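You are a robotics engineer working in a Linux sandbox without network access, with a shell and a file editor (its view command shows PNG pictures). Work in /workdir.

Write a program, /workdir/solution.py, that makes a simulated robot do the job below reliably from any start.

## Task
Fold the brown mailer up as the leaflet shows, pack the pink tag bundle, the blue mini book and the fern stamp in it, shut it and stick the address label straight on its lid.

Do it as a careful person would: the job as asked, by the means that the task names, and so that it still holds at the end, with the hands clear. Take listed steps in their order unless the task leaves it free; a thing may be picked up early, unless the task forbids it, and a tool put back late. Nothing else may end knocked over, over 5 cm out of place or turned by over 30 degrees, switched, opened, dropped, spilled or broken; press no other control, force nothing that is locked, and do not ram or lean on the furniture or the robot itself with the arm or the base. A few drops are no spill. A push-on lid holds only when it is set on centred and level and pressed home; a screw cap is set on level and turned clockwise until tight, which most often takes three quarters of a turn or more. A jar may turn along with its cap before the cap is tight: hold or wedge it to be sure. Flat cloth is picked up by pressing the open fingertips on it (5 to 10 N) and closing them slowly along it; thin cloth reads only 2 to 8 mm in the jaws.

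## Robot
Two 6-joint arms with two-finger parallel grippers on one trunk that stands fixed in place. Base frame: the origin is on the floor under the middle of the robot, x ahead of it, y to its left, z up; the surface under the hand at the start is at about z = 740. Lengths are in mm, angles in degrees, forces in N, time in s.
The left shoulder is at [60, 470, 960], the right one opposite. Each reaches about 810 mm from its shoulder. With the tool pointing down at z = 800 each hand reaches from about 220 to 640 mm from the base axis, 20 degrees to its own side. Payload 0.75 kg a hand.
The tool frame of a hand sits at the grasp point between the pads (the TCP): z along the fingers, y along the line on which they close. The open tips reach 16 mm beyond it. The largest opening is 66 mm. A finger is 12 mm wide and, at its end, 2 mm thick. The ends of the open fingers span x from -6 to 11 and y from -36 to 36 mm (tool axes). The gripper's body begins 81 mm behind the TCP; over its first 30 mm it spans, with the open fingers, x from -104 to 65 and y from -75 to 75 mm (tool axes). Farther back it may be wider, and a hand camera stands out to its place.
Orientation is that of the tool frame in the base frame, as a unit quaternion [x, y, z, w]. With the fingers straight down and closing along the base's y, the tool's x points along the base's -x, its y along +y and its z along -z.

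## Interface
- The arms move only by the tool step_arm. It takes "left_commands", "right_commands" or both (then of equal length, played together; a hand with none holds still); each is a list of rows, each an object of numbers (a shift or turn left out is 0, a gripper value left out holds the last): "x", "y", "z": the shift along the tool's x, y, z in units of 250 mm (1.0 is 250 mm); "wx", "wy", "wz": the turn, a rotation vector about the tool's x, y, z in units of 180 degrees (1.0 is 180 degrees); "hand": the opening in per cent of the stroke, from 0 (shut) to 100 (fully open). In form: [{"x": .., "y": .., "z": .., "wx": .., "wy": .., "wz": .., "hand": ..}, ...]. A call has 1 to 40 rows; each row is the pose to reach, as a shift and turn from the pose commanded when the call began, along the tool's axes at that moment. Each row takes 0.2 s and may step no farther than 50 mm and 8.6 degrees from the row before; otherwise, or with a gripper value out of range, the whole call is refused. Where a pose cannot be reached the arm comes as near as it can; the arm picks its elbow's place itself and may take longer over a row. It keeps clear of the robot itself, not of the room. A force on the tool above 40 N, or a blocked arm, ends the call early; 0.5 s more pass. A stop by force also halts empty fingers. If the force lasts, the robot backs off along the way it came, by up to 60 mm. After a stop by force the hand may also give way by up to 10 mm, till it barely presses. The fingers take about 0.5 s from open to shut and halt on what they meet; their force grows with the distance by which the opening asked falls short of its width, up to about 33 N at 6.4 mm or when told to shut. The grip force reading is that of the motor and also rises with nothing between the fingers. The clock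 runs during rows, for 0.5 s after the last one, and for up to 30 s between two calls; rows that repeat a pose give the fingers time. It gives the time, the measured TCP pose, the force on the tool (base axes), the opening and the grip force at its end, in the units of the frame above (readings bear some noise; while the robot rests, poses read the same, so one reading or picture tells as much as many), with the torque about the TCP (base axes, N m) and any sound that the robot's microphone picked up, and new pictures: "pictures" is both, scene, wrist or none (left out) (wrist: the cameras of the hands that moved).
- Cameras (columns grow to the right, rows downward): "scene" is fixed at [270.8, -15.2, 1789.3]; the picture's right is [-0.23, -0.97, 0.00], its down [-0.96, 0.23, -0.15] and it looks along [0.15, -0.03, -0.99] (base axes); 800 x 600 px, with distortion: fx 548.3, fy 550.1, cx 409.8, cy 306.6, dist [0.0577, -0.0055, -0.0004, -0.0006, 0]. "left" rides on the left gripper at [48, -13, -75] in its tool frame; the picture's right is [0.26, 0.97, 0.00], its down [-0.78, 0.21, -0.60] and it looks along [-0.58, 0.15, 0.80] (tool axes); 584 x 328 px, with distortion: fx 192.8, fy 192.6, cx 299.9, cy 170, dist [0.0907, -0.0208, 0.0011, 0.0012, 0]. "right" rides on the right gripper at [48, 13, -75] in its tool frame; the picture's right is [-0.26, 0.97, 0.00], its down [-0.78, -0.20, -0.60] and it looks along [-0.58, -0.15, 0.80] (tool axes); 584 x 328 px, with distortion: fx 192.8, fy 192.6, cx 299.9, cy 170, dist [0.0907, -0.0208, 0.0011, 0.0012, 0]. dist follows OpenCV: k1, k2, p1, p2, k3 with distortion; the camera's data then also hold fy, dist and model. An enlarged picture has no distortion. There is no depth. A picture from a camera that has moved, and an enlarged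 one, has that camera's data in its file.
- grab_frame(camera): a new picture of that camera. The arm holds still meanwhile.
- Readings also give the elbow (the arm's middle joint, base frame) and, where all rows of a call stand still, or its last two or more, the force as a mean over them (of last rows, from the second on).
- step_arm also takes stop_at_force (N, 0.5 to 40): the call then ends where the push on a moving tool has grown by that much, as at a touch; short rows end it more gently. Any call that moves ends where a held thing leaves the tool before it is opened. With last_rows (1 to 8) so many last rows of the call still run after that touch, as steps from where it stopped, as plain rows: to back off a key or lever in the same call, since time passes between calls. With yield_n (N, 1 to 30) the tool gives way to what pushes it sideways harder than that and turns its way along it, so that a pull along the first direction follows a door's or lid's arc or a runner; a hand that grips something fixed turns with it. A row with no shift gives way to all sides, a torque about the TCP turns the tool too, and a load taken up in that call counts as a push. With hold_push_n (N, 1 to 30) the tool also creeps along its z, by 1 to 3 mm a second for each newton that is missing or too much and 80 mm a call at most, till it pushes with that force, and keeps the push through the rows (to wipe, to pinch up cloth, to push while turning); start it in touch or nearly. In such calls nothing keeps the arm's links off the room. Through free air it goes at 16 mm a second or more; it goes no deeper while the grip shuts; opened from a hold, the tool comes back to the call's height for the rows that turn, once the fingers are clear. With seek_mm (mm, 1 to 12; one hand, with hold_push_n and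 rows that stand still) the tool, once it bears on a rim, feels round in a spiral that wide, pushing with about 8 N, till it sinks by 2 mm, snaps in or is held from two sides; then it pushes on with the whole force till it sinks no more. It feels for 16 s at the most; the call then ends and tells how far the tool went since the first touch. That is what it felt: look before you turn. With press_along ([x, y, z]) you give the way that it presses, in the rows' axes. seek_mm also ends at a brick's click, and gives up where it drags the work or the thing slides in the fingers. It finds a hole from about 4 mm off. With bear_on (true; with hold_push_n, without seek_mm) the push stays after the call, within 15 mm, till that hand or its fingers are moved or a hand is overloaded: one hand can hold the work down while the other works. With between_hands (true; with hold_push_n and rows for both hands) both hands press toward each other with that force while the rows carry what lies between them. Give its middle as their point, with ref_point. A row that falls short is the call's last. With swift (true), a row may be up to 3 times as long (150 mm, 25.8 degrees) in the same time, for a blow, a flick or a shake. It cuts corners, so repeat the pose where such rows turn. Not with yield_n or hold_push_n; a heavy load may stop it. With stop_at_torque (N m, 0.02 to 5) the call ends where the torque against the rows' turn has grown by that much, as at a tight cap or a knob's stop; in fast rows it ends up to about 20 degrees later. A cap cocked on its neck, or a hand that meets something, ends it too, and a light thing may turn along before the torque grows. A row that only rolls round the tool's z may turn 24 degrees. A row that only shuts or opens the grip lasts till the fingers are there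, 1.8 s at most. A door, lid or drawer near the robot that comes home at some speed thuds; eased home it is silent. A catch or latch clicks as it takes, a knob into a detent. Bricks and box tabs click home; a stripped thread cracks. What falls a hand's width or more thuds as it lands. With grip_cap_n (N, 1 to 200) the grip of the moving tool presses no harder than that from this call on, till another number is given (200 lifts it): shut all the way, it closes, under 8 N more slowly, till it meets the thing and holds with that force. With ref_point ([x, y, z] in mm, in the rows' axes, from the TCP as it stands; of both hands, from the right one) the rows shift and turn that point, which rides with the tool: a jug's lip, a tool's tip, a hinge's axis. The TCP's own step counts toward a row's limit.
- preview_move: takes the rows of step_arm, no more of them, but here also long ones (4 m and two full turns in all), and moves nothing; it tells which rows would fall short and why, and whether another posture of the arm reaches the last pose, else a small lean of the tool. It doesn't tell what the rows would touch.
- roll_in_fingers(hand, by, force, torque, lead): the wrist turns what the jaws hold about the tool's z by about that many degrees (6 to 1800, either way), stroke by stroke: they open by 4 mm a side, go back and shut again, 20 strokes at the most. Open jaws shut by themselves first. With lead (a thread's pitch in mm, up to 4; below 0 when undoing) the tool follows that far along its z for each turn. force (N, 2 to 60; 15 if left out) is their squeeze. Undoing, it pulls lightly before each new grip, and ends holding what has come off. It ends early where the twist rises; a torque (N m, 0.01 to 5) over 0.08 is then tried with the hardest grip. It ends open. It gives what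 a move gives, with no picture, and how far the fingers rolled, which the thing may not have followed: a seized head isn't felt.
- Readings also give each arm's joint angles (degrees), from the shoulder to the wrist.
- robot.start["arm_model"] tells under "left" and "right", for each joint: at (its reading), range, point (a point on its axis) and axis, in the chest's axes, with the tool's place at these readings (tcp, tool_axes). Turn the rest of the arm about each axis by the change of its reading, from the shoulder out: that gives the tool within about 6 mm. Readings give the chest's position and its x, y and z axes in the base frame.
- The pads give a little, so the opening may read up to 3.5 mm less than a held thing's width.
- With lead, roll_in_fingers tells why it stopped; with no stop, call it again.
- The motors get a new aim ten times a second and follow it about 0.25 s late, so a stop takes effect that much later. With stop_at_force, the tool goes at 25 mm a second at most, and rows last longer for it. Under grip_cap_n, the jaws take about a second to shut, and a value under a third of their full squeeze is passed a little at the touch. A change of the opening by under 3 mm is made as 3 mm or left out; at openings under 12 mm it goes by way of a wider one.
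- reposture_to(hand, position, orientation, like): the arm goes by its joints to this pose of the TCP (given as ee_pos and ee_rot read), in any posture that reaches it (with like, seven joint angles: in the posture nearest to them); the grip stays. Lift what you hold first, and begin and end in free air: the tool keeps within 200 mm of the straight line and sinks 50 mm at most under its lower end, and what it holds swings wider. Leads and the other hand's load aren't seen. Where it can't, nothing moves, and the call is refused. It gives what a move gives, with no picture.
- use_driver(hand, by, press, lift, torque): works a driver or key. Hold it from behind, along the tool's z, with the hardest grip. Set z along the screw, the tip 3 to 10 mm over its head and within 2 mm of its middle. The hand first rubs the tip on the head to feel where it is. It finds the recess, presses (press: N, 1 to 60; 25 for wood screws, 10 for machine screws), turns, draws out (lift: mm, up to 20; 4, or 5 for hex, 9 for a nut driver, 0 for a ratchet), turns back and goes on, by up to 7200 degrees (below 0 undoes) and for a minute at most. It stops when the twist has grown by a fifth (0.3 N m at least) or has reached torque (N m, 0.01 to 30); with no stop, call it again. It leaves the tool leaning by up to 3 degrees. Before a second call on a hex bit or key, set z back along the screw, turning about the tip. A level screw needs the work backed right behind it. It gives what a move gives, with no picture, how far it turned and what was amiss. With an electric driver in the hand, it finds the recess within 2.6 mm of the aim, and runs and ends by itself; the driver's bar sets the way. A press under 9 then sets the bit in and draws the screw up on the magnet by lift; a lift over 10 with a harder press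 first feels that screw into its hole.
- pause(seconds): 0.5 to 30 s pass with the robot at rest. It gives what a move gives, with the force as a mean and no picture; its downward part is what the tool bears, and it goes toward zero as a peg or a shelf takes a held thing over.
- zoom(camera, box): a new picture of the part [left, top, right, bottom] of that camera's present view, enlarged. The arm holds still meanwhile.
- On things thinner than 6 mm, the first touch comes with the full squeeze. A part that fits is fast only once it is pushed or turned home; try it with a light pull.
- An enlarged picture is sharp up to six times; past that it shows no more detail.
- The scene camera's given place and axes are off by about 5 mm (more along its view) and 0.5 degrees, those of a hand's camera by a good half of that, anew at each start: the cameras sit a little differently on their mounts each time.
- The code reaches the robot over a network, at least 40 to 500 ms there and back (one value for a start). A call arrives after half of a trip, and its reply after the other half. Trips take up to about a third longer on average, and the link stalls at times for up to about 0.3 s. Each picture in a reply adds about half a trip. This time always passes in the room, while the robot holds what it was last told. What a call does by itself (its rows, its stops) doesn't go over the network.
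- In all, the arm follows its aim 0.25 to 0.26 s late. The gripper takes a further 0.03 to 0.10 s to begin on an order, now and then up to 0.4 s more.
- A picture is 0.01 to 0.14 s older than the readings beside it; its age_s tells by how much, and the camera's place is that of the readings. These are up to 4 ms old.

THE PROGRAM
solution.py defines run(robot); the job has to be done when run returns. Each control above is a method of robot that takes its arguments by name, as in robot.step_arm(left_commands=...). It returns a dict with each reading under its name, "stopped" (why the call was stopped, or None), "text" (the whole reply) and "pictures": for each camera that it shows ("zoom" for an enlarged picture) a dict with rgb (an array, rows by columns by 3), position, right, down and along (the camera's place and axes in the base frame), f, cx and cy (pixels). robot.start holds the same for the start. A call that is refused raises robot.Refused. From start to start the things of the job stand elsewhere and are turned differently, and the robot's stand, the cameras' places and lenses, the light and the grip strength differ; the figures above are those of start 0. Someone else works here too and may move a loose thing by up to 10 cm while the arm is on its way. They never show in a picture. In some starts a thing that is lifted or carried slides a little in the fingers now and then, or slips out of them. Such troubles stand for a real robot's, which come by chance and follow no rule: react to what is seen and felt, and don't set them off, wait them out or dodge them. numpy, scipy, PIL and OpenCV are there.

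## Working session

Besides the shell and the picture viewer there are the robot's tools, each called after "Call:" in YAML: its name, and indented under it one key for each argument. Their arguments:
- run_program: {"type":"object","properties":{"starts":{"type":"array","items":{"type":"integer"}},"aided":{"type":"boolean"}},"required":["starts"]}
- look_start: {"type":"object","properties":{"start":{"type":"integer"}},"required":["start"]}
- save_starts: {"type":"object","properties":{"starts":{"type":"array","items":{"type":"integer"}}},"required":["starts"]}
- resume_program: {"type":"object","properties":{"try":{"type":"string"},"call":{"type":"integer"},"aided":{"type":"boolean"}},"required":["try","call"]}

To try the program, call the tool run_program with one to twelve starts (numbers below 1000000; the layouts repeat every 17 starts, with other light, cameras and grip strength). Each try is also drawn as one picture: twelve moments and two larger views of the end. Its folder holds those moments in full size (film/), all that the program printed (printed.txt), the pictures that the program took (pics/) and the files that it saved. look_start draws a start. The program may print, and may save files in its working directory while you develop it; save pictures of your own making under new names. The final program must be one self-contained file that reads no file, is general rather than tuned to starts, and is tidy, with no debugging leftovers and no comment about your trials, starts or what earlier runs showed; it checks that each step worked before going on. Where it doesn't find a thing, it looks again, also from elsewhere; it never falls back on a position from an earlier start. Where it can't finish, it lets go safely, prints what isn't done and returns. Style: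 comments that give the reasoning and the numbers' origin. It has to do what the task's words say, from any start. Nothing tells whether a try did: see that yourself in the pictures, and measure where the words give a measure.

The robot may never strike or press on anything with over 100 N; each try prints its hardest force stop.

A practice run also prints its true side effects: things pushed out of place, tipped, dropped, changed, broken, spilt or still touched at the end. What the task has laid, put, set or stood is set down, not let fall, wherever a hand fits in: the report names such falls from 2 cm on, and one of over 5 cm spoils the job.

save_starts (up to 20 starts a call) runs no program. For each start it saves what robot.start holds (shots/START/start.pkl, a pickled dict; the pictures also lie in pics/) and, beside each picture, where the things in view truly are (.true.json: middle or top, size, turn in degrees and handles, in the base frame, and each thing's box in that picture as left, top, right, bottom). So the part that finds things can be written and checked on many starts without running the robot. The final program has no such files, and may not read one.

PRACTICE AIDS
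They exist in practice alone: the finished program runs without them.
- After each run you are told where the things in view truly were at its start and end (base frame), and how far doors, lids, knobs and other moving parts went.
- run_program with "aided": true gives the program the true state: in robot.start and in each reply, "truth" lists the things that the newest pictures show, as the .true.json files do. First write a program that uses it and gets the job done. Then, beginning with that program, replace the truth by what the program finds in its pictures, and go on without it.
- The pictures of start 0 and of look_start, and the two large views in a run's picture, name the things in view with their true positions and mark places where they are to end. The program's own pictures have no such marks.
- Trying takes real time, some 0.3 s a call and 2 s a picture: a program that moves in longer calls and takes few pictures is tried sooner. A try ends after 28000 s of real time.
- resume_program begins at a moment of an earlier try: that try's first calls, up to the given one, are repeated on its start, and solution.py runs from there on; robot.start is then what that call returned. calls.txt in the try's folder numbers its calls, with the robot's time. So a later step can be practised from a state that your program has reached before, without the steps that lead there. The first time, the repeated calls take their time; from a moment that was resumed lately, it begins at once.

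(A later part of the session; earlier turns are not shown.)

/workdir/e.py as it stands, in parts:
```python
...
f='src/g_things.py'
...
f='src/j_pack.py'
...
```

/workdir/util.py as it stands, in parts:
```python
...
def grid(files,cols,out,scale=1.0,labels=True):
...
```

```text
truly, parts that move: brown mailer front wall turns from 90 (shut) to 0 (open) degrees: 0 at the start, 0 to 149.1 on the way, 89.4 at the end; brown mailer back wall turns from 90 (shut) to 0 (open) degrees: -0 at the start, -0 to 148 on the way, 90.7 at the end; brown mailer right outer wall turns from 90 (shut) to 0 (open) degrees: 0 at the start, -4.1 to 90.4 on the way, 89.7 at the end; brown mailer right front ear turns from 90 (shut) to 0 (open) degrees: -0 at the start, -36.5 to 146.6 on the way, 89.6 at the end; brown mailer right back ear turns from 90 (shut) to 0 (open) degrees: 0 at the start, -13 to 150.3 on the way, 89.6 at the end; brown mailer right wall top turns from 90 (shut) to 0 (open) degrees: 0 at the start, -0.1 to 99.8 on the way, 81.8 at the end; brown mailer left outer wall turns from 90 (shut) to 0 (open) degrees: 0 at the start, -0.1 to 91 on the way, 89.7 at the end; brown mailer left front ear turns from 90 (shut) to 0 (open) degrees: -0 at the start, -36.5 to 148 on the way, 89.6 at the end
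The label lies 0 degrees off straight.
The mailer is folded, packed, shut and labelled.

start 105: the program ran to its end; ended at 1634 s after 956 calls; force stops 0; side effects: none; picture: runs/068_start105/film.png
truly, at the start (base frame, mm): brown mailer middle [312.0, 33.0, 741.0], turned -69.0 degrees; pink tag bundle middle [488.0, 337.0, 748.0], turned -91.0 degrees; brown mailer inside top [316.0, 35.0, 743.0], turned -69.0 degrees; blue mini book middle [568.0, 338.0, 748.0], turned -81.0 degrees; fern stamp middle [389.0, 274.0, 748.0], turned 96.0 degrees; address label middle [434.0, -364.0, 815.0], turned -100.0 degrees; brown mailer right front ear middle [263.0, -111.0, 741.0], turned to -0.0 degrees (shut 90.0, open 0.0); brown mailer front wall middle [221.0, -1.0, 741.0], turned to 0.0 degrees (shut 90.0, open 0.0); brown mailer right outer wall middle [358.0, -88.0, 741.0], turned to 0.0 degrees (shut 90.0, open 0.0); brown mailer right wall top middle [372.0, -126.0, 741.0], turned to 0.0 degrees (shut 90.0, open 0.0); brown mailer left back ear middle [361.0, 177.0, 741.0], turned to 0.0 degrees (shut 90.0, open 0.0); brown mailer left inner wall middle [239.0, 229.0, 741.0], turned to 0.0 degrees (shut 90.0, open 0.0); brown mailer left wall top middle [252.0, 192.0, 741.0], turned to 0.0 degrees (shut 90.0, open 0.0); brown mailer right inner wall middle [386.0, -162.0, 741.0], turned to 0.0 degrees (shut 90.0, open 0.0); brown mailer right back ear middle [444.0, -43.0, 741.0], turned to 0.0 degrees (shut 90.0, open 0.0); brown mailer back wall middle [404.0, 68.0, 741.0], turned to -0.0 degrees (shut 90.0, open 0.0)
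truly, at the end (base frame, mm): brown mailer middle [372.0, -23.0, 741.0], turned -90.0 degrees; brown mailer inside top [376.0, -23.0, 743.0], turned -90.0 degrees; blue mini book middle [374.0, -24.0, 767.0], turned 180.0 degrees; fern stamp middle [375.0, -24.0, 784.0], turned 0.0 degrees; address label middle [371.0, -45.0, 814.0], turned -91.0 degrees; label feeder middle [472.0, -371.0, 777.0], turned -100.0 degrees; brown mailer left wall top middle [372.0, 67.0, 815.0], turned to 80.7 degrees (shut 90.0, open 0.0); brown mailer right wall top middle [371.0, -113.0, 815.0], turned to 82.1 degrees (shut 90.0, open 0.0); brown mailer right front ear middle [337.0, -113.0, 777.0], turned to 89.6 degrees (shut 90.0, open 0.0); brown mailer right outer wall middle [371.0, -116.0, 778.0], turned to 89.7 degrees (shut 90.0, open 0.0); brown mailer left front ear middle [338.0, 67.0, 777.0], turned to 89.6 degrees (shut 90.0, open 0.0); brown mailer left outer wall middle [372.0, 71.0, 778.0], turned to 89.7 degrees (shut 90.0, open 0.0); brown mailer right inner wall middle [371.0, -109.0, 779.0], turned to 97.3 degrees (shut 90.0, open 0.0); brown mailer left inner wall middle [372.0, 64.0, 780.0], turned to 98.6 degrees (shut 90.0, open 0.0); brown mailer right lid wing middle [373.0, -100.0, 785.0], turned to 100.5 degrees (shut 90.0, open 0.0); brown mailer left lid wing middle [374.0, 54.0, 785.0], turned to 100.7 degrees (shut 90.0, open 0.0)
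truly, parts that move: brown mailer right front ear turns from 90 (shut) to 0 (open) degrees: -0 at the start, -31.4 to 145.2 on the way, 89.6 at the end; brown mailer front wall turns from 90 (shut) to 0 (open) degrees: 0 at the start, 0 to 147.9 on the way, 89.4 at the end; brown mailer right outer wall turns from 90 (shut) to 0 (open) degrees: 0 at the start, -4.6 to 90.7 on the way, 89.7 at the end; brown mailer right wall top turns from 90 (shut) to 0 (open) degrees: 0 at the start, -0.8 to 98.3 on the way, 82.1 at the end; brown mailer left back ear turns from 90 (shut) to 0 (open) degrees: 0 at the start, -13.6 to 150 on the way, 89.6 at the end; brown mailer left inner wall turns from 90 (shut) to 0 (open) degrees: 0 at the start, 0 to 109.8 on the way, 98.6 at the end; brown mailer left wall top turns from 90 (shut) to 0 (open) degrees: 0 at the start, -1.2 to 92.2 on the way, 80.7 at the end; brown mailer right inner wall turns from 90 (shut) to 0 (open) degrees: 0 at the start, 0 to 106.7 on the way, 97.3 at the end
The label lies 1 degrees off straight.
The mailer is folded, packed, shut and labelled.

start 106: the program ran to its end; ended at 1683 s after 961 calls; force stops 0; side effects: none; picture: runs/068_start106/film.png
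truly, at the start (base frame, mm): brown mailer middle [301.0, -63.0, 741.0], turned -77.0 degrees; pink tag bundle middle [423.0, 306.0, 748.0], turned -69.0 degrees; brown mailer inside top [305.0, -62.0, 743.0], turned -77.0 degrees; blue mini book middle [547.0, 287.0, 748.0], turned 21.0 degrees; fern stamp middle [307.0, 278.0, 748.0], turned -53.0 degrees; address label middle [362.0, -446.0, 815.0], turned -112.0 degrees; brown mailer right outer wall middle [331.0, -189.0, 741.0], turned to 0.0 degrees (shut 90.0, open 0.0); brown mailer right back ear middle [422.0, -155.0, 741.0], turned to 0.0 degrees (shut 90.0, open 0.0); brown mailer right wall top middle [340.0, -228.0, 741.0], turned to 0.0 degrees (shut 90.0, open 0.0); brown mailer back wall middle [397.0, -40.0, 741.0], turned to -0.0 degrees (shut 90.0, open 0.0); brown mailer right front ear middle [234.0, -199.0, 741.0], turned to -0.0 degrees (shut 90.0, open 0.0); brown mailer front wall middle [206.0, -85.0, 741.0], turned to 0.0 degrees (shut 90.0, open 0.0); brown mailer right inner wall middle [349.0, -266.0, 741.0], turned to 0.0 degrees (shut 90.0, open 0.0); brown mailer left inner wall middle [253.0, 141.0, 741.0], turned to 0.0 degrees (shut 90.0, open 0.0); brown mailer left back ear middle [368.0, 74.0, 741.0], turned to 0.0 degrees (shut 90.0, open 0.0); brown mailer right lid wing middle [515.0, -125.0, 741.0], turned to 0.0 degrees (shut 90.0, open 0.0)
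truly, at the end (base frame, mm): brown mailer middle [368.0, -19.0, 741.0], turned -90.0 degrees; pink tag bundle middle [373.0, -22.0, 751.0], turned -180.0 degrees; brown mailer inside top [372.0, -19.0, 743.0], turned -90.0 degrees; blue mini book middle [374.0, -16.0, 767.0], turned 1.0 degrees; fern stamp middle [377.0, -18.0, 784.0], turned -179.0 degrees; address label middle [367.0, -42.0, 814.0], turned -90.0 degrees; label feeder middle [398.0, -460.0, 777.0], turned -112.0 degrees; brown mailer right wall top middle [368.0, -109.0, 815.0], turned to 82.3 degrees (shut 90.0, open 0.0); brown mailer left wall top middle [368.0, 71.0, 815.0], turned to 82.0 degrees (shut 90.0, open 0.0); brown mailer right front ear middle [334.0, -109.0, 777.0], turned to 89.6 degrees (shut 90.0, open 0.0); brown mailer right outer wall middle [368.0, -113.0, 778.0], turned to 89.7 degrees (shut 90.0, open 0.0); brown mailer left front ear middle [334.0, 71.0, 777.0], turned to 89.6 degrees (shut 90.0, open 0.0); brown mailer left outer wall middle [368.0, 74.0, 778.0], turned to 89.7 degrees (shut 90.0, open 0.0); brown mailer right inner wall middle [368.0, -105.0, 779.0], turned to 97.1 degrees (shut 90.0, open 0.0); brown mailer right lid wing middle [370.0, -96.0, 785.0], turned to 100.0 degrees (shut 90.0, open 0.0); brown mailer left inner wall middle [368.0, 67.0, 779.0], turned to 97.4 degrees (shut 90.0, open 0.0)
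truly, parts that move: brown mailer right outer wall turns from 90 (shut) to 0 (open) degrees: 0 at the start, -3.2 to 90.4 on the way, 89.7 at the end; brown mailer right back ear turns from 90 (shut) to 0 (open) degrees: 0 at the start, -27.8 to 148.8 on the way, 89.6 at the end; brown mailer right wall top turns from 90 (shut) to 0 (open) degrees: 0 at the start, -1.3 to 98.3 on the way, 82.3 at the end; brown mailer back wall turns from 90 (shut) to 0 (open) degrees: -0 at the start, -0 to 148.1 on the way, 90.7 at the end; brown mailer right front ear turns from 90 (shut) to 0 (open) degrees: -0 at the start, -31.1 to 142.9 on the way, 89.6 at the end; brown mailer front wall turns from 90 (shut) to 0 (open) degrees: 0 at the start, 0 to 147.8 on the way, 89.4 at the end; brown mailer right inner wall turns from 90 (shut) to 0 (open) degrees: 0 at the start, 0 to 106.4 on the way, 97.1 at the end; brown mailer left inner wall turns from 90 (shut) to 0 (open) degrees: 0 at the start, 0 to 108.8 on the way, 97.4 at the end
the blue mini book is not between the jaws; letting go and looking again
The label lies 0 degrees off straight.
The mailer is folded, packed, shut and labelled.

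start 107: the program ran to its end; ended at 1752 s after 922 calls; force stops 0; side effects: none; picture: runs/068_start107/film.png
truly, at the start (base frame, mm): brown mailer middle [280.0, -38.0, 741.0], turned -74.0 degrees; pink tag bundle middle [434.0, 328.0, 748.0], turned -90.0 degrees; brown mailer inside top [283.0, -37.0, 743.0], turned -74.0 degrees; blue mini book middle [542.0, 295.0, 748.0], turned 105.0 degrees; fern stamp middle [354.0, 337.0, 748.0], turned -81.0 degrees; address label middle [403.0, -382.0, 815.0], turned -60.0 degrees; brown mailer left back ear middle [339.0, 102.0, 741.0], turned to 0.0 degrees (shut 90.0, open 0.0); brown mailer left inner wall middle [221.0, 163.0, 741.0], turned to 0.0 degrees (shut 90.0, open 0.0); brown mailer left lid wing middle [436.0, 122.0, 741.0], turned to 0.0 degrees (shut 90.0, open 0.0); brown mailer left wall top middle [232.0, 125.0, 741.0], turned to 0.0 degrees (shut 90.0, open 0.0); brown mailer left outer wall middle [243.0, 87.0, 741.0], turned to 0.0 degrees (shut 90.0, open 0.0); brown mailer back wall middle [374.0, -10.0, 741.0], turned to -0.0 degrees (shut 90.0, open 0.0); brown mailer front wall middle [186.0, -65.0, 741.0], turned to 0.0 degrees (shut 90.0, open 0.0); brown mailer right outer wall middle [316.0, -163.0, 741.0], turned to 0.0 degrees (shut 90.0, open 0.0); brown mailer right back ear middle [405.0, -124.0, 741.0], turned to 0.0 degrees (shut 90.0, open 0.0); brown mailer right front ear middle [220.0, -178.0, 741.0], turned to -0.0 degrees (shut 90.0, open 0.0)
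truly, at the end (base frame, mm): brown mailer middle [377.0, -20.0, 741.0], turned -89.0 degrees; pink tag bundle middle [380.0, -18.0, 751.0], turned -180.0 degrees; brown mailer inside top [381.0, -20.0, 743.0], turned -89.0 degrees; blue mini book middle [381.0, -18.0, 767.0], turned 1.0 degrees; fern stamp middle [381.0, -18.0, 784.0], turned -179.0 degrees; address label middle [378.0, -41.0, 814.0], turned -89.0 degrees; label feeder middle [436.0, -363.0, 777.0], turned -60.0 degrees; brown mailer right wall top middle [378.0, -110.0, 815.0], turned to 82.3 degrees (shut 90.0, open 0.0); brown mailer left wall top middle [376.0, 70.0, 815.0], turned to 81.2 degrees (shut 90.0, open 0.0); brown mailer right front ear middle [344.0, -110.0, 777.0], turned to 89.6 degrees (shut 90.0, open 0.0); brown mailer right outer wall middle [378.0, -113.0, 778.0], turned to 89.7 degrees (shut 90.0, open 0.0); brown mailer left front ear middle [342.0, 70.0, 777.0], turned to 89.6 degrees (shut 90.0, open 0.0); brown mailer left outer wall middle [376.0, 74.0, 778.0], turned to 89.7 degrees (shut 90.0, open 0.0); brown mailer right inner wall middle [378.0, -106.0, 779.0], turned to 97.1 degrees (shut 90.0, open 0.0); brown mailer left inner wall middle [376.0, 67.0, 780.0], turned to 98.2 degrees (shut 90.0, open 0.0); brown mailer right lid wing middle [379.0, -97.0, 785.0], turned to 100.1 degrees (shut 90.0, open 0.0)
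truly, parts that move: brown mailer left back ear turns from 90 (shut) to 0 (open) degrees: 0 at the start, -35 to 152 on the way, 89.6 at the end; brown mailer left inner wall turns from 90 (shut) to 0 (open) degrees: 0 at the start, -0.1 to 109.6 on the way, 98.2 at the end; brown mailer left lid wing turns from 90 (shut) to 0 (open) degrees: 0 at the start, -5.1 to 172 on the way, 100.4 at the end; brown mailer left wall top turns from 90 (shut) to 0 (open) degrees: 0 at the start, -1.2 to 94.9 on the way, 81.2 at the end; brown mailer left outer wall turns from 90 (shut) to 0 (open) degrees: 0 at the start, 0 to 92.7 on the way, 89.7 at the end; brown mailer back wall turns from 90 (shut) to 0 (open) degrees: -0 at the start, -0 to 149.8 on the way, 90.7 at the end; brown mailer front wall turns from 90 (shut) to 0 (open) degrees: 0 at the start, 0 to 146.6 on the way, 89.4 at the end; brown mailer right outer wall turns from 90 (shut) to 0 (open) degrees: 0 at the start, -2.5 to 90.4 on the way, 89.7 at the end
the blue mini book is not between the jaws; letting go and looking again
The label lies 0 degrees off straight.
The mailer is folded, packed, shut and labelled.

start 108: the program ran to its end; ended at 1561 s after 921 calls; force stops 0; side effects: none; picture: runs/068_start108/film.png
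truly, at the start (base frame, mm): brown mailer middle [317.0, 68.0, 741.0], turned -85.0 degrees; pink tag bundle middle [465.0, 350.0, 748.0], turned -93.0 degrees; brown mailer inside top [321.0, 69.0, 743.0], turned -85.0 degrees; blue mini book middle [562.0, 365.0, 748.0], turned -102.0 degrees; fern stamp middle [355.0, 401.0, 748.0], turned 43.0 degrees; address label middle [463.0, -277.0, 815.0], turned -118.0 degrees; brown mailer right outer wall middle [329.0, -61.0, 741.0], turned to 0.0 degrees (shut 90.0, open 0.0); brown mailer right back ear middle [424.0, -41.0, 741.0], turned to 0.0 degrees (shut 90.0, open 0.0); brown mailer right wall top middle [332.0, -101.0, 741.0], turned to 0.0 degrees (shut 90.0, open 0.0); brown mailer back wall middle [415.0, 77.0, 741.0], turned to -0.0 degrees (shut 90.0, open 0.0); brown mailer right front ear middle [231.0, -57.0, 741.0], turned to -0.0 degrees (shut 90.0, open 0.0); brown mailer right inner wall middle [336.0, -140.0, 741.0], turned to 0.0 degrees (shut 90.0, open 0.0); brown mailer front wall middle [220.0, 60.0, 741.0], turned to 0.0 degrees (shut 90.0, open 0.0); brown mailer right lid wing middle [521.0, -24.0, 741.0], turned to 0.0 degrees (shut 90.0, open 0.0); brown mailer left inner wall middle [299.0, 277.0, 741.0], turned to 0.0 degrees (shut 90.0, open 0.0); brown mailer lid middle [511.0, 85.0, 741.0], turned to -0.0 degrees (shut 90.0, open 0.0)
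truly, at the end (base frame, mm): brown mailer middle [375.0, -20.0, 741.0], turned -90.0 degrees; brown mailer inside top [379.0, -20.0, 743.0], turned -90.0 degrees; fern stamp middle [376.0, -19.0, 784.0], turned 2.0 degrees; address label middle [376.0, -43.0, 815.0], turned -90.0 degrees; label feeder middle [496.0, -295.0, 777.0], turned -118.0 degrees; brown mailer right wall top middle [375.0, -110.0, 815.0], turned to 80.7 degrees (shut 90.0, open 0.0); brown mailer left wall top middle [375.0, 70.0, 815.0], turned to 81.7 degrees (shut 90.0, open 0.0); brown mailer right front ear middle [341.0, -111.0, 777.0], turned to 89.6 degrees (shut 90.0, open 0.0); brown mailer right outer wall middle [375.0, -114.0, 778.0], turned to 89.7 degrees (shut 90.0, open 0.0); brown mailer left front ear middle [340.0, 70.0, 777.0], turned to 89.6 degrees (shut 90.0, open 0.0); brown mailer left outer wall middle [375.0, 73.0, 778.0], turned to 89.7 degrees (shut 90.0, open 0.0); brown mailer right inner wall middle [375.0, -107.0, 780.0], turned to 98.6 degrees (shut 90.0, open 0.0); brown mailer left inner wall middle [375.0, 66.0, 780.0], turned to 97.6 degrees (shut 90.0, open 0.0); brown mailer right lid wing middle [377.0, -97.0, 785.0], turned to 100.3 degrees (shut 90.0, open 0.0); brown mailer left lid wing middle [376.0, 57.0, 785.0], turned to 100.1 degrees (shut 90.0, open 0.0); brown mailer right back ear middle [408.0, -110.0, 776.0], turned to 89.6 degrees (shut 90.0, open 0.0)
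truly, parts that move: brown mailer right outer wall turns from 90 (shut) to 0 (open) degrees: 0 at the start, -3.4 to 90.4 on the way, 89.7 at the end; brown mailer right back ear turns from 90 (shut) to 0 (open) degrees: 0 at the start, -13.2 to 148.7 on the way, 89.6 at the end; brown mailer right wall top turns from 90 (shut) to 0 (open) degrees: 0 at the start, -1.3 to 98.3 on the way, 80.7 at the end; brown mailer back wall turns from 90 (shut) to 0 (open) degrees: -0 at the start, -0 to 148.1 on the way, 90.7 at the end; brown mailer right front ear turns from 90 (shut) to 0 (open) degrees: -0 at the start, -58.7 to 147.6 on the way, 89.6 at the end; brown mailer right inner wall turns from 90 (shut) to 0 (open) degrees: 0 at the start, 0 to 106.5 on the way, 98.6 at the end; brown mailer front wall turns from 90 (shut) to 0 (open) degrees: 0 at the start, 0 to 155.1 on the way, 89.4 at the end; brown mailer right lid wing turns from 90 (shut) to 0 (open) degrees: 0 at the start, -0.4 to 172 on the way, 100.3 at the end
The label lies 0 degrees off straight.
The mailer is folded, packed, shut and labelled.

start 109: the program ran to its end; ended at 1686 s after 985 calls; force stops 0; side effects: none; picture: runs/068_start109/film.png
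truly, at the start (base frame, mm): brown mailer middle [311.0, -17.0, 741.0], turned -67.0 degrees; pink tag bundle middle [466.0, 357.0, 748.0], turned -101.0 degrees; brown mailer inside top [314.0, -15.0, 743.0], turned -67.0 degrees; blue mini book middle [568.0, 340.0, 748.0], turned -75.0 degrees; fern stamp middle [354.0, 334.0, 748.0], turned -9.0 degrees; address label middle [494.0, -429.0, 815.0], turned -53.0 degrees; brown mailer left lid wing middle [448.0, 159.0, 741.0], turned to 0.0 degrees (shut 90.0, open 0.0); brown mailer front wall middle [220.0, -54.0, 741.0], turned to 0.0 degrees (shut 90.0, open 0.0); brown mailer right front ear middle [266.0, -162.0, 741.0], turned to -0.0 degrees (shut 90.0, open 0.0); brown mailer right outer wall middle [360.0, -137.0, 741.0], turned to 0.0 degrees (shut 90.0, open 0.0); brown mailer left back ear middle [355.0, 129.0, 741.0], turned to 0.0 degrees (shut 90.0, open 0.0); brown mailer back wall middle [401.0, 21.0, 741.0], turned to -0.0 degrees (shut 90.0, open 0.0); brown mailer right wall top middle [376.0, -173.0, 741.0], turned to 0.0 degrees (shut 90.0, open 0.0); brown mailer left front ear middle [176.0, 55.0, 741.0], turned to -0.0 degrees (shut 90.0, open 0.0); brown mailer left outer wall middle [261.0, 103.0, 741.0], turned to 0.0 degrees (shut 90.0, open 0.0); brown mailer right back ear middle [445.0, -88.0, 741.0], turned to 0.0 degrees (shut 90.0, open 0.0)
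truly, at the end (base frame, mm): brown mailer middle [369.0, -19.0, 741.0], turned -90.0 degrees; pink tag bundle middle [375.0, -22.0, 751.0], turned -179.0 degrees; brown mailer inside top [373.0, -19.0, 743.0], turned -90.0 degrees; blue mini book middle [372.0, -19.0, 767.0], turned -180.0 degrees; fern stamp middle [378.0, -19.0, 784.0], turned -180.0 degrees; address label middle [370.0, -39.0, 814.0], turned -90.0 degrees; brown mailer right wall top middle [370.0, -109.0, 815.0], turned to 82.4 degrees (shut 90.0, open 0.0); brown mailer left wall top middle [369.0, 71.0, 815.0], turned to 80.3 degrees (shut 90.0, open 0.0); brown mailer right front ear middle [336.0, -109.0, 777.0], turned to 89.6 degrees (shut 90.0, open 0.0); brown mailer right outer wall middle [370.0, -112.0, 778.0], turned to 89.7 degrees (shut 90.0, open 0.0); brown mailer left front ear middle [334.0, 71.0, 777.0], turned to 89.6 degrees (shut 90.0, open 0.0); brown mailer left outer wall middle [369.0, 75.0, 778.0], turned to 89.7 degrees (shut 90.0, open 0.0); brown mailer right inner wall middle [370.0, -105.0, 779.0], turned to 97.0 degrees (shut 90.0, open 0.0); label feeder middle [525.0, -406.0, 777.0], turned -53.0 degrees; brown mailer left inner wall middle [369.0, 67.0, 780.0], turned to 99.1 degrees (shut 90.0, open 0.0); brown mailer right lid wing middle [371.0, -96.0, 785.0], turned to 100.8 degrees (shut 90.0, open 0.0)
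truly, parts that move: brown mailer left lid wing turns from 90 (shut) to 0 (open) degrees: 0 at the start, -5.3 to 172 on the way, 99.9 at the end; brown mailer front wall turns from 90 (shut) to 0 (open) degrees: 0 at the start, 0 to 146.4 on the way, 89.4 at the end; brown mailer right front ear turns from 90 (shut) to 0 (open) degrees: -0 at the start, -27.4 to 147 on the way, 89.6 at the end; brown mailer right outer wall turns from 90 (shut) to 0 (open) degrees: 0 at the start, -3.2 to 90.4 on the way, 89.7 at the end; brown mailer left back ear turns from 90 (shut) to 0 (open) degrees: 0 at the start, -49.9 to 151.8 on the way, 89.6 at the end; brown mailer back wall turns from 90 (shut) to 0 (open) degrees: -0 at the start, -0 to 154.6 on the way, 90.7 at the end; brown mailer right wall top turns from 90 (shut) to 0 (open) degrees: 0 at the start, -0.8 to 98.3 on the way, 82.4 at the end; brown mailer left front ear turns from 90 (shut) to 0 (open) degrees: -0 at the start, -27.4 to 141.3 on the way, 89.6 at the end
The label lies 1 degrees off straight.
The mailer is folded, packed, shut and labelled.

start 110: the program ran to its end; ended at 1874 s after 1016 calls; force stops 0; side effects: none; picture: runs/068_start110/film.png
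truly, at the start (base frame, mm): brown mailer middle [266.0, 2.0, 741.0], turned -117.0 degrees; pink tag bundle middle [432.0, 343.0, 748.0], turned -98.0 degrees; brown mailer inside top [270.0, 0.0, 743.0], turned -117.0 degrees; blue mini book middle [527.0, 372.0, 748.0], turned 157.0 degrees; fern stamp middle [359.0, 321.0, 748.0], turned -77.0 degrees; address label middle [412.0, -326.0, 815.0], turned -81.0 degrees; brown mailer back wall middle [354.0, -43.0, 741.0], turned to -0.0 degrees (shut 90.0, open 0.0); brown mailer right outer wall middle [207.0, -114.0, 741.0], turned to 0.0 degrees (shut 90.0, open 0.0); brown mailer front wall middle [179.0, 46.0, 741.0], turned to 0.0 degrees (shut 90.0, open 0.0); brown mailer right back ear middle [299.0, -147.0, 741.0], turned to 0.0 degrees (shut 90.0, open 0.0); brown mailer left outer wall middle [325.0, 117.0, 741.0], turned to 0.0 degrees (shut 90.0, open 0.0); brown mailer left back ear middle [406.0, 63.0, 741.0], turned to 0.0 degrees (shut 90.0, open 0.0); brown mailer right wall top middle [189.0, -150.0, 741.0], turned to 0.0 degrees (shut 90.0, open 0.0); brown mailer lid middle [440.0, -87.0, 741.0], turned to -0.0 degrees (shut 90.0, open 0.0); brown mailer left front ear middle [234.0, 150.0, 741.0], turned to -0.0 degrees (shut 90.0, open 0.0); brown mailer left wall top middle [343.0, 153.0, 741.0], turned to 0.0 degrees (shut 90.0, open 0.0)
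truly, at the end (base frame, mm): brown mailer middle [377.0, -24.0, 741.0], turned -89.0 degrees; pink tag bundle middle [378.0, -24.0, 751.0], turned -180.0 degrees; brown mailer inside top [381.0, -24.0, 743.0], turned -89.0 degrees; blue mini book middle [378.0, -24.0, 767.0], turned 0.0 degrees; fern stamp middle [378.0, -25.0, 784.0], turned -180.0 degrees; address label middle [377.0, -47.0, 814.0], turned -91.0 degrees; label feeder middle [449.0, -320.0, 777.0], turned -81.0 degrees; brown mailer right wall top middle [377.0, -115.0, 815.0], turned to 81.1 degrees (shut 90.0, open 0.0); brown mailer left wall top middle [376.0, 66.0, 815.0], turned to 81.4 degrees (shut 90.0, open 0.0); brown mailer right front ear middle [343.0, -115.0, 777.0], turned to 89.6 degrees (shut 90.0, open 0.0); brown mailer right outer wall middle [377.0, -118.0, 778.0], turned to 89.7 degrees (shut 90.0, open 0.0); brown mailer left front ear middle [342.0, 65.0, 777.0], turned to 89.6 degrees (shut 90.0, open 0.0); brown mailer right inner wall middle [377.0, -111.0, 780.0], turned to 98.3 degrees (shut 90.0, open 0.0); brown mailer left outer wall middle [376.0, 69.0, 778.0], turned to 89.7 degrees (shut 90.0, open 0.0); brown mailer right lid wing middle [379.0, -101.0, 785.0], turned to 100.6 degrees (shut 90.0, open 0.0); brown mailer left inner wall middle [376.0, 62.0, 780.0], turned to 98.0 degrees (shut 90.0, open 0.0)
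truly, parts that move: brown mailer back wall turns from 90 (shut) to 0 (open) degrees: -0 at the start, -0 to 148.1 on the way, 90.7 at the end; brown mailer right outer wall turns from 90 (shut) to 0 (open) degrees: 0 at the start, -1.2 to 90.4 on the way, 89.7 at the end; brown mailer front wall turns from 90 (shut) to 0 (open) degrees: 0 at the start, 0 to 152.7 on the way, 89.4 at the end; brown mailer right back ear turns from 90 (shut) to 0 (open) degrees: 0 at the start, -13.3 to 150.5 on the way, 89.6 at the end; brown mailer left outer wall turns from 90 (shut) to 0 (open) degrees: 0 at the start, 0 to 93.6 on the way, 89.7 at the end; brown mailer left back ear turns from 90 (shut) to 0 (open) degrees: 0 at the start, -27.8 to 150 on the way, 89.6 at the end; brown mailer right wall top turns from 90 (shut) to 0 (open) degrees: 0 at the start, -1.1 to 98.3 on the way, 81.1 at the end; brown mailer lid turns from 90 (shut) to 0 (open) degrees: -0 at the start, -3.9 to 91.5 on the way, 91.5 at the end
the pink tag bundle is not between the jaws; letting go and looking again
The label lies 2 degrees off straight.
The mailer is folded, packed, shut and labelled.

start 111: the program ran to its end; ended at 1814 s after 977 calls; force stops 0; side effects: none; picture: runs/068_start111/film.png
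truly, at the start (base frame, mm): brown mailer middle [366.0, -118.0, 741.0], turned -114.0 degrees; pink tag bundle middle [452.0, 308.0, 748.0], turned 137.0 degrees; brown mailer inside top [369.0, -120.0, 743.0], turned -114.0 degrees; blue mini book middle [579.0, 289.0, 748.0], turned 81.0 degrees; fern stamp middle [362.0, 216.0, 748.0], turned 84.0 degrees; address label middle [424.0, -454.0, 815.0], turned -60.0 degrees; brown mailer left front ear middle [324.0, 28.0, 741.0], turned to -0.0 degrees (shut 90.0, open 0.0); brown mailer left inner wall middle [450.0, 73.0, 741.0], turned to 0.0 degrees (shut 90.0, open 0.0); brown mailer left wall top middle [434.0, 37.0, 741.0], turned to 0.0 degrees (shut 90.0, open 0.0); brown mailer front wall middle [276.0, -79.0, 741.0], turned to 0.0 degrees (shut 90.0, open 0.0); brown mailer left outer wall middle [418.0, 1.0, 741.0], turned to 0.0 degrees (shut 90.0, open 0.0); brown mailer right outer wall middle [313.0, -237.0, 741.0], turned to 0.0 degrees (shut 90.0, open 0.0); brown mailer right front ear middle [230.0, -187.0, 741.0], turned to -0.0 degrees (shut 90.0, open 0.0); brown mailer back wall middle [455.0, -158.0, 741.0], turned to -0.0 degrees (shut 90.0, open 0.0); brown mailer right wall top middle [297.0, -274.0, 741.0], turned to 0.0 degrees (shut 90.0, open 0.0); brown mailer right back ear middle [407.0, -265.0, 741.0], turned to 0.0 degrees (shut 90.0, open 0.0)
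truly, at the end (base frame, mm): brown mailer middle [381.0, -18.0, 741.0], turned -89.0 degrees; pink tag bundle middle [387.0, -21.0, 751.0], turned 2.0 degrees; brown mailer inside top [385.0, -17.0, 743.0], turned -89.0 degrees; blue mini book middle [387.0, -19.0, 767.0], turned 2.0 degrees; fern stamp middle [384.0, -17.0, 784.0], turned 2.0 degrees; address label middle [382.0, -36.0, 814.0], turned -89.0 degrees; label feeder middle [457.0, -435.0, 777.0], turned -60.0 degrees; brown mailer right wall top middle [383.0, -108.0, 815.0], turned to 81.2 degrees (shut 90.0, open 0.0); brown mailer left wall top middle [379.0, 73.0, 815.0], turned to 81.0 degrees (shut 90.0, open 0.0); brown mailer right front ear middle [349.0, -108.0, 777.0], turned to 89.6 degrees (shut 90.0, open 0.0); brown mailer right outer wall middle [383.0, -111.0, 778.0], turned to 89.7 degrees (shut 90.0, open 0.0); brown mailer left front ear middle [345.0, 72.0, 777.0], turned to 89.6 degrees (shut 90.0, open 0.0); brown mailer right inner wall middle [383.0, -104.0, 780.0], turned to 98.2 degrees (shut 90.0, open 0.0); brown mailer left outer wall middle [379.0, 76.0, 778.0], turned to 89.7 degrees (shut 90.0, open 0.0); brown mailer right lid wing middle [385.0, -95.0, 785.0], turned to 99.9 degrees (shut 90.0, open 0.0); brown mailer left inner wall middle [379.0, 69.0, 780.0], turned to 98.3 degrees (shut 90.0, open 0.0)
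truly, parts that move: brown mailer left front ear turns from 90 (shut) to 0 (open) degrees: -0 at the start, -23.6 to 146.8 on the way, 89.6 at the end; brown mailer left inner wall turns from 90 (shut) to 0 (open) degrees: 0 at the start, 0 to 109.1 on the way, 98.3 at the end; brown mailer left wall top turns from 90 (shut) to 0 (open) degrees: 0 at the start, -0.5 to 92.1 on the way, 81 at the end; brown mailer front wall turns from 90 (shut) to 0 (open) degrees: 0 at the start, 0 to 145.4 on the way, 89.4 at the end; brown mailer left outer wall turns from 90 (shut) to 0 (open) degrees: 0 at the start, -3.8 to 92 on the way, 89.7 at the end; brown mailer right outer wall turns from 90 (shut) to 0 (open) degrees: 0 at the start, 0 to 90.6 on the way, 89.7 at the end; brown mailer right front ear turns from 90 (shut) to 0 (open) degrees: -0 at the start, -23.6 to 141.4 on the way, 89.6 at the end; brown mailer back wall turns from 90 (shut) to 0 (open) degrees: -0 at the start, -0 to 148.2 on the way, 90.7 at the end
The label lies 0 degrees off straight.
The mailer is folded, packed, shut and labelled.
```

```bash
cd /workdir; uniq -c runs/068_start100/printed.txt | cut -c1-160; ls runs/068_start100/pics | grep png | wc -l; sed -n '1,3p;500,520p' runs/068_start100/calls.txt | cut -c1-200
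```

```text
      1 the mailer is not in sight; letting go and looking again
      6 the front wall is not between the jaws; letting go and looking again
     30 the right hand cannot reach its work; letting go and looking again
      1 Stopped: the right hand cannot reach its work. Not done: folding the mailer, packing the pink tag bundle, packing the blue mini book, packing the fern s
255
1 1.8 s reposture_to
2 4.1 s reposture_to
3 4.3 s grab_frame
500 982.0 s step_arm
501 982.9 s step_arm
502 995.6 s pause
503 999.1 s step_arm
504 1001.7 s step_arm
505 1004.6 s reposture_to
506 1005.9 s step_arm
507 1006.2 s zoom
508 1006.5 s zoom
509 1010.5 s reposture_to
510 1014.0 s step_arm
511 1015.0 s step_arm
512 1015.9 s step_arm
513 1018.1 s step_arm
514 1026.6 s step_arm
515 1027.5 s step_arm
516 1028.5 s step_arm
517 1041.2 s pause
518 1044.6 s step_arm
519 1046.1 s step_arm
520 1050.1 s step_arm
```

View /workdir/runs/068_start100/film.png

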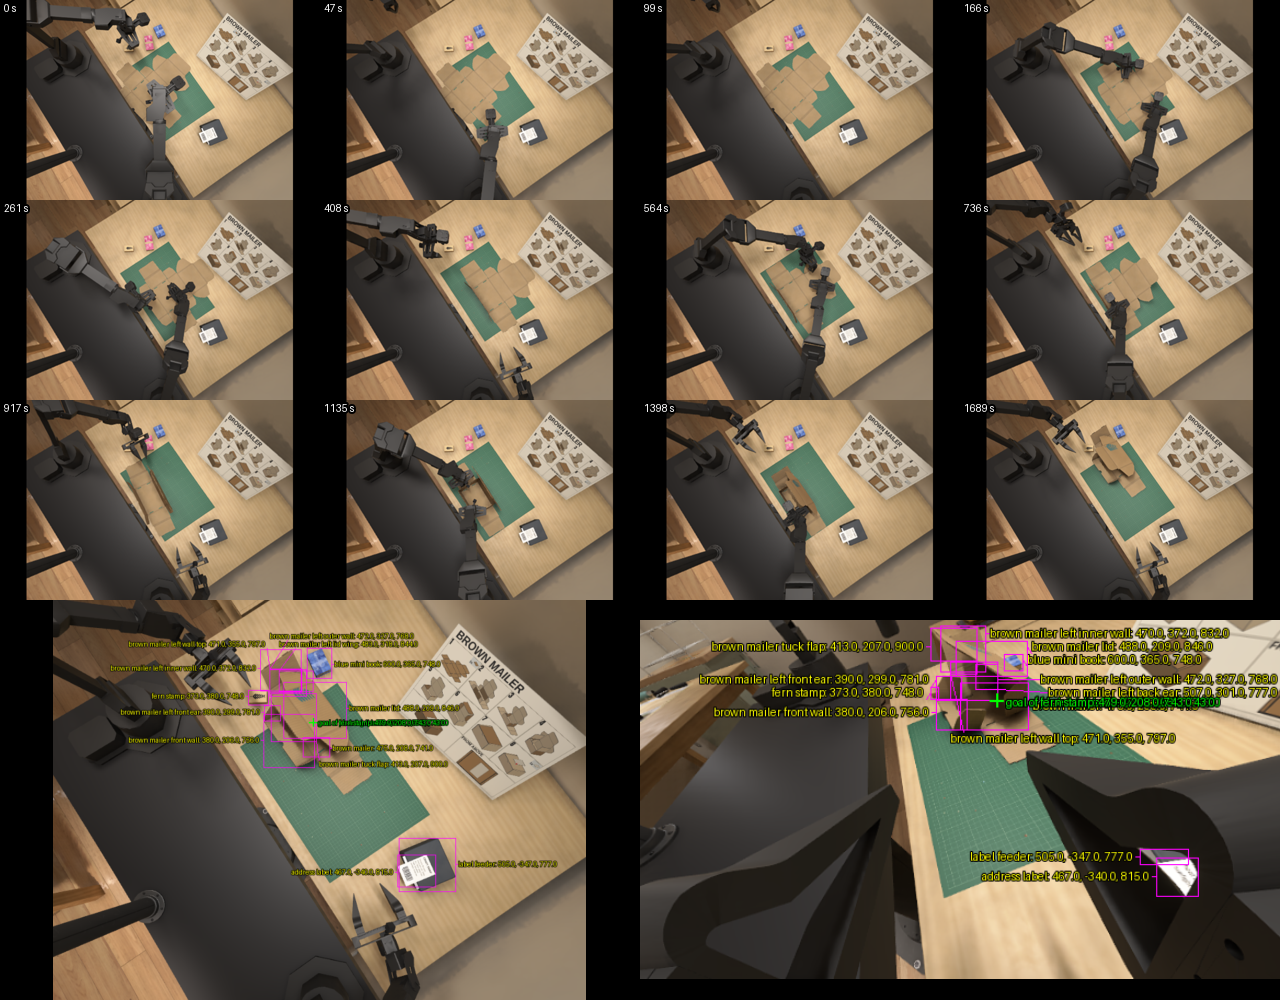

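```bash
cd /workdir && awk '$1>520{printf "%s:%s:%s ", $1,int($2),substr($4,1,2)}' runs/068_start100/calls.txt | fold -w 220 | head -20; ls runs/068_start100/pics | grep png | tail -150 | head -5; ls runs/068_start100/film; cat g.py
```

```text
521:1053:re 522:1054:st 523:1054:zo 524:1055:zo 525:1058:re 526:1061:st 527:1062:st 528:1063:st 529:1064:st 530:1066:st 531:1066:zo 532:1071:st 533:1075:re 534:1078:st 535:1079:st 536:1080:st 537:1081:st 538:1087:st 539:
1088:st 540:1089:st 541:1089:st 542:1102:pa 543:1106:st 544:1108:st 545:1111:re 546:1113:st 547:1113:zo 548:1113:zo 549:1118:re 550:1121:st 551:1122:st 552:1123:st 553:1126:st 554:1134:st 555:1135:st 556:1136:st 557:1137
:st 558:1150:pa 559:1154:st 560:1155:st 561:1159:st 562:1162:re 563:1164:st 564:1164:zo 565:1164:zo 566:1167:re 567:1171:st 568:1172:st 569:1173:st 570:1174:st 571:1177:st 572:1177:zo 573:1181:st 574:1184:re 575:1187:st 
576:1188:st 577:1190:st 578:1191:st 579:1192:st 580:1193:st 581:1194:st 582:1195:st 583:1196:st 584:1197:st 585:1197:st 586:1198:st 587:1199:st 588:1200:st 589:1201:st 590:1202:st 591:1203:st 592:1204:st 593:1205:st 594:
1206:st 595:1207:st 596:1210:st 597:1212:st 598:1217:st 599:1219:re 600:1220:st 601:1222:re 602:1224:st 603:1224:zo 604:1224:zo 605:1225:zo 606:1228:re 607:1232:st 608:1233:st 609:1234:st 610:1235:st 611:1237:st 612:1238
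:zo 613:1238:zo 614:1240:re 615:1244:st 616:1244:st 617:1245:st 618:1247:st 619:1249:st 620:1250:st 621:1251:st 622:1252:st 623:1253:st 624:1253:st 625:1254:st 626:1255:st 627:1256:st 628:1257:st 629:1258:st 630:1259:st 
631:1260:st 632:1261:st 633:1262:st 634:1263:st 635:1264:st 636:1265:st 637:1266:st 638:1268:st 639:1271:st 640:1275:st 641:1278:re 642:1278:st 643:1281:re 644:1282:st 645:1283:zo 646:1283:zo 647:1283:zo 648:1287:re 649:
1291:st 650:1292:st 651:1292:st 652:1293:st 653:1296:st 654:1296:zo 655:1296:zo 656:1299:re 657:1301:st 658:1302:st 659:1303:st 660:1306:st 661:1309:st 662:1313:st 663:1320:pa 664:1322:st 665:1323:st 666:1327:st 667:1329
:re 668:1330:st 669:1331:zo 670:1331:zo 671:1337:st 672:1340:re 673:1344:st 674:1350:st 675:1351:st 676:1354:st 677:1356:st 678:1361:re 679:1362:st 680:1362:zo 681:1363:zo 682:1363:zo 683:1367:re 684:1373:st 685:1375:st 
686:1376:st 687:1379:st 688:1382:st 689:1384:re 690:1385:st 691:1386:zo 692:1386:zo 693:1386:zo 694:1390:re 695:1395:st 696:1398:st 697:1399:st 698:1401:st 699:1404:st 700:1407:re 701:1408:st 702:1408:zo 703:1409:zo 704:
1409:zo 705:1412:re 706:1416:st 707:1417:st 708:1418:st 709:1421:st 710:1421:zo 711:1421:zo 712:1422:zo 713:1422:zo 714:1431:st 715:1433:re 716:1434:st 717:1435:zo 718:1435:zo 719:1435:zo 720:1443:zo 721:1443:zo 722:1444
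:zo 723:1455:re 724:1459:st 725:1460:st 726:1461:st 727:1463:st 728:1464:st 729:1466:st 730:1470:st 731:1472:re 732:1473:st 733:1473:zo 734:1474:zo 735:1474:zo 736:1478:re 737:1483:st 738:1483:st 739:1484:st 740:1485:st 
741:1487:st 742:1488:st 743:1490:st 744:1495:st 745:1497:re 746:1498:st 747:1498:zo 748:1498:zo 749:1499:zo 750:1503:re 751:1508:st 752:1509:st 753:1509:st 754:1510:st 755:1512:st 756:1513:st 757:1515:st 758:1520:st 759:
1522:re 760:1523:st 761:1523:zo 762:1523:zo 763:1524:zo 764:1530:re 765:1535:st 766:1536:st 767:1537:st 768:1539:st 769:1540:st 770:1542:st 771:1547:st 772:1549:re 773:1550:st 774:1551:zo 775:1551:zo 776:1551:zo 777:1556
:re 778:1561:st 779:1562:st 780:1563:st 781:1565:st 782:1566:st 783:1568:st 784:1573:st 785:1575:re 786:1576:st 787:1576:zo 788:1577:zo 789:1577:zo 790:1580:zo 791:1580:zo 792:1581:zo 793:1584:zo 794:1584:zo 795:1584:zo 
796:1587:zo 797:1587:zo 798:1588:zo 799:1591:zo 800:1591:zo 801:1591:zo 802:1594:zo 803:1594:zo 804:1595:zo 805:1598:zo 806:1598:zo 807:1598:zo 808:1601:zo 809:1601:zo 810:1602:zo 811:1605:zo 812:1605:zo 813:1605:zo 814:
1608:zo 815:1609:zo 816:1609:zo 817:1612:zo 818:1612:zo 819:1612:zo 820:1615:zo 821:1615:zo 822:1616:zo 823:1619:zo 824:1619:zo 825:1619:zo 826:1622:zo 827:1623:zo 828:1623:zo 829:1626:zo 830:1626:zo 831:1627:zo 832:1630
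:zo 833:1630:zo 834:1630:zo 835:1633:zo 836:1634:zo 837:1634:zo 838:1637:zo 839:1637:zo 840:1638:zo 841:1641:zo 842:1641:zo 843:1641:zo 844:1644:zo 845:1644:zo 846:1645:zo 847:1648:zo 848:1648:zo 849:1649:zo 850:1651:zo 
851:1652:zo 852:1652:zo 853:1655:zo 854:1655:zo 855:1656:zo 856:1658:zo 857:1659:zo 858:1659:zo 859:1662:zo 860:1662:zo 861:1663:zo 862:1666:zo 863:1666:zo 864:1666:zo 865:1669:zo 866:1670:zo 867:1670:zo 868:1673:zo 869:
1673:zo 870:1674:zo 871:1676:zo 872:1677:zo 873:1677:zo 874:1680:zo 875:1680:zo 876:1681:zo 877:1684:zo 878:1684:zo 879:1684:zo 880:1687:zo 881:1688:zo 882:1688:zo 547_zoom.png
561_zoom.png
562_zoom.png
578_zoom.png
579_zoom.png
00_0s.png
01_47s.png
02_99s.png
03_166s.png
04_261s.png
05_408s.png
06_564s.png
07_736s.png
08_917s.png
09_1135s.png
10_1398s.png
11_1689s.png
# usage: g.py run pattern cols scale [start [end [step]]]
import sys,glob
from util import *
run=sorted(glob.glob('runs/'+(sys.argv[1] if sys.argv[1]!='last' else '')+'*'))[-1]
fs=sorted(glob.glob(f'{run}/pics/{sys.argv[2]}.png'))
a=[int(x) for x in sys.argv[5:]]+[None]*3
fs=fs[a[0]:a[1]:a[2]]
print(run,len(fs))
grid(fs,int(sys.argv[3]),'view/g.png',float(sys.argv[4]))
```

```bash
cd /workdir && cat > c.py <<'E'
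# c.py run call,call,.. [cols] [scale]: pictures of these calls
import sys,glob
from util import *
run=glob.glob('runs/'+sys.argv[1])[0]
fs=sorted(glob.glob(run+'/pics/*.png'),key=lambda f:(int(f.split('/')[-1].split('_')[0]),f))[3:]
calls=[int(l.split()[0]) for l in open(run+'/calls.txt') if 'zoom' in l or 'grab' in l]
assert len(calls)==len(fs),(len(calls),len(fs))
m=dict(zip(calls,fs))
grid([m[int(c)] for c in sys.argv[2].split(',')],int(sys.argv[3]) if len(sys.argv)>3 else 3,'view/g.png',float(sys.argv[4]) if len(sys.argv)>4 else 0.7)
E
python3 c.py 068_start100 645,646,647,654,669,670,680,681,682,691,692,693,702,703,704 3 0.6
```

```text
(no output)
```

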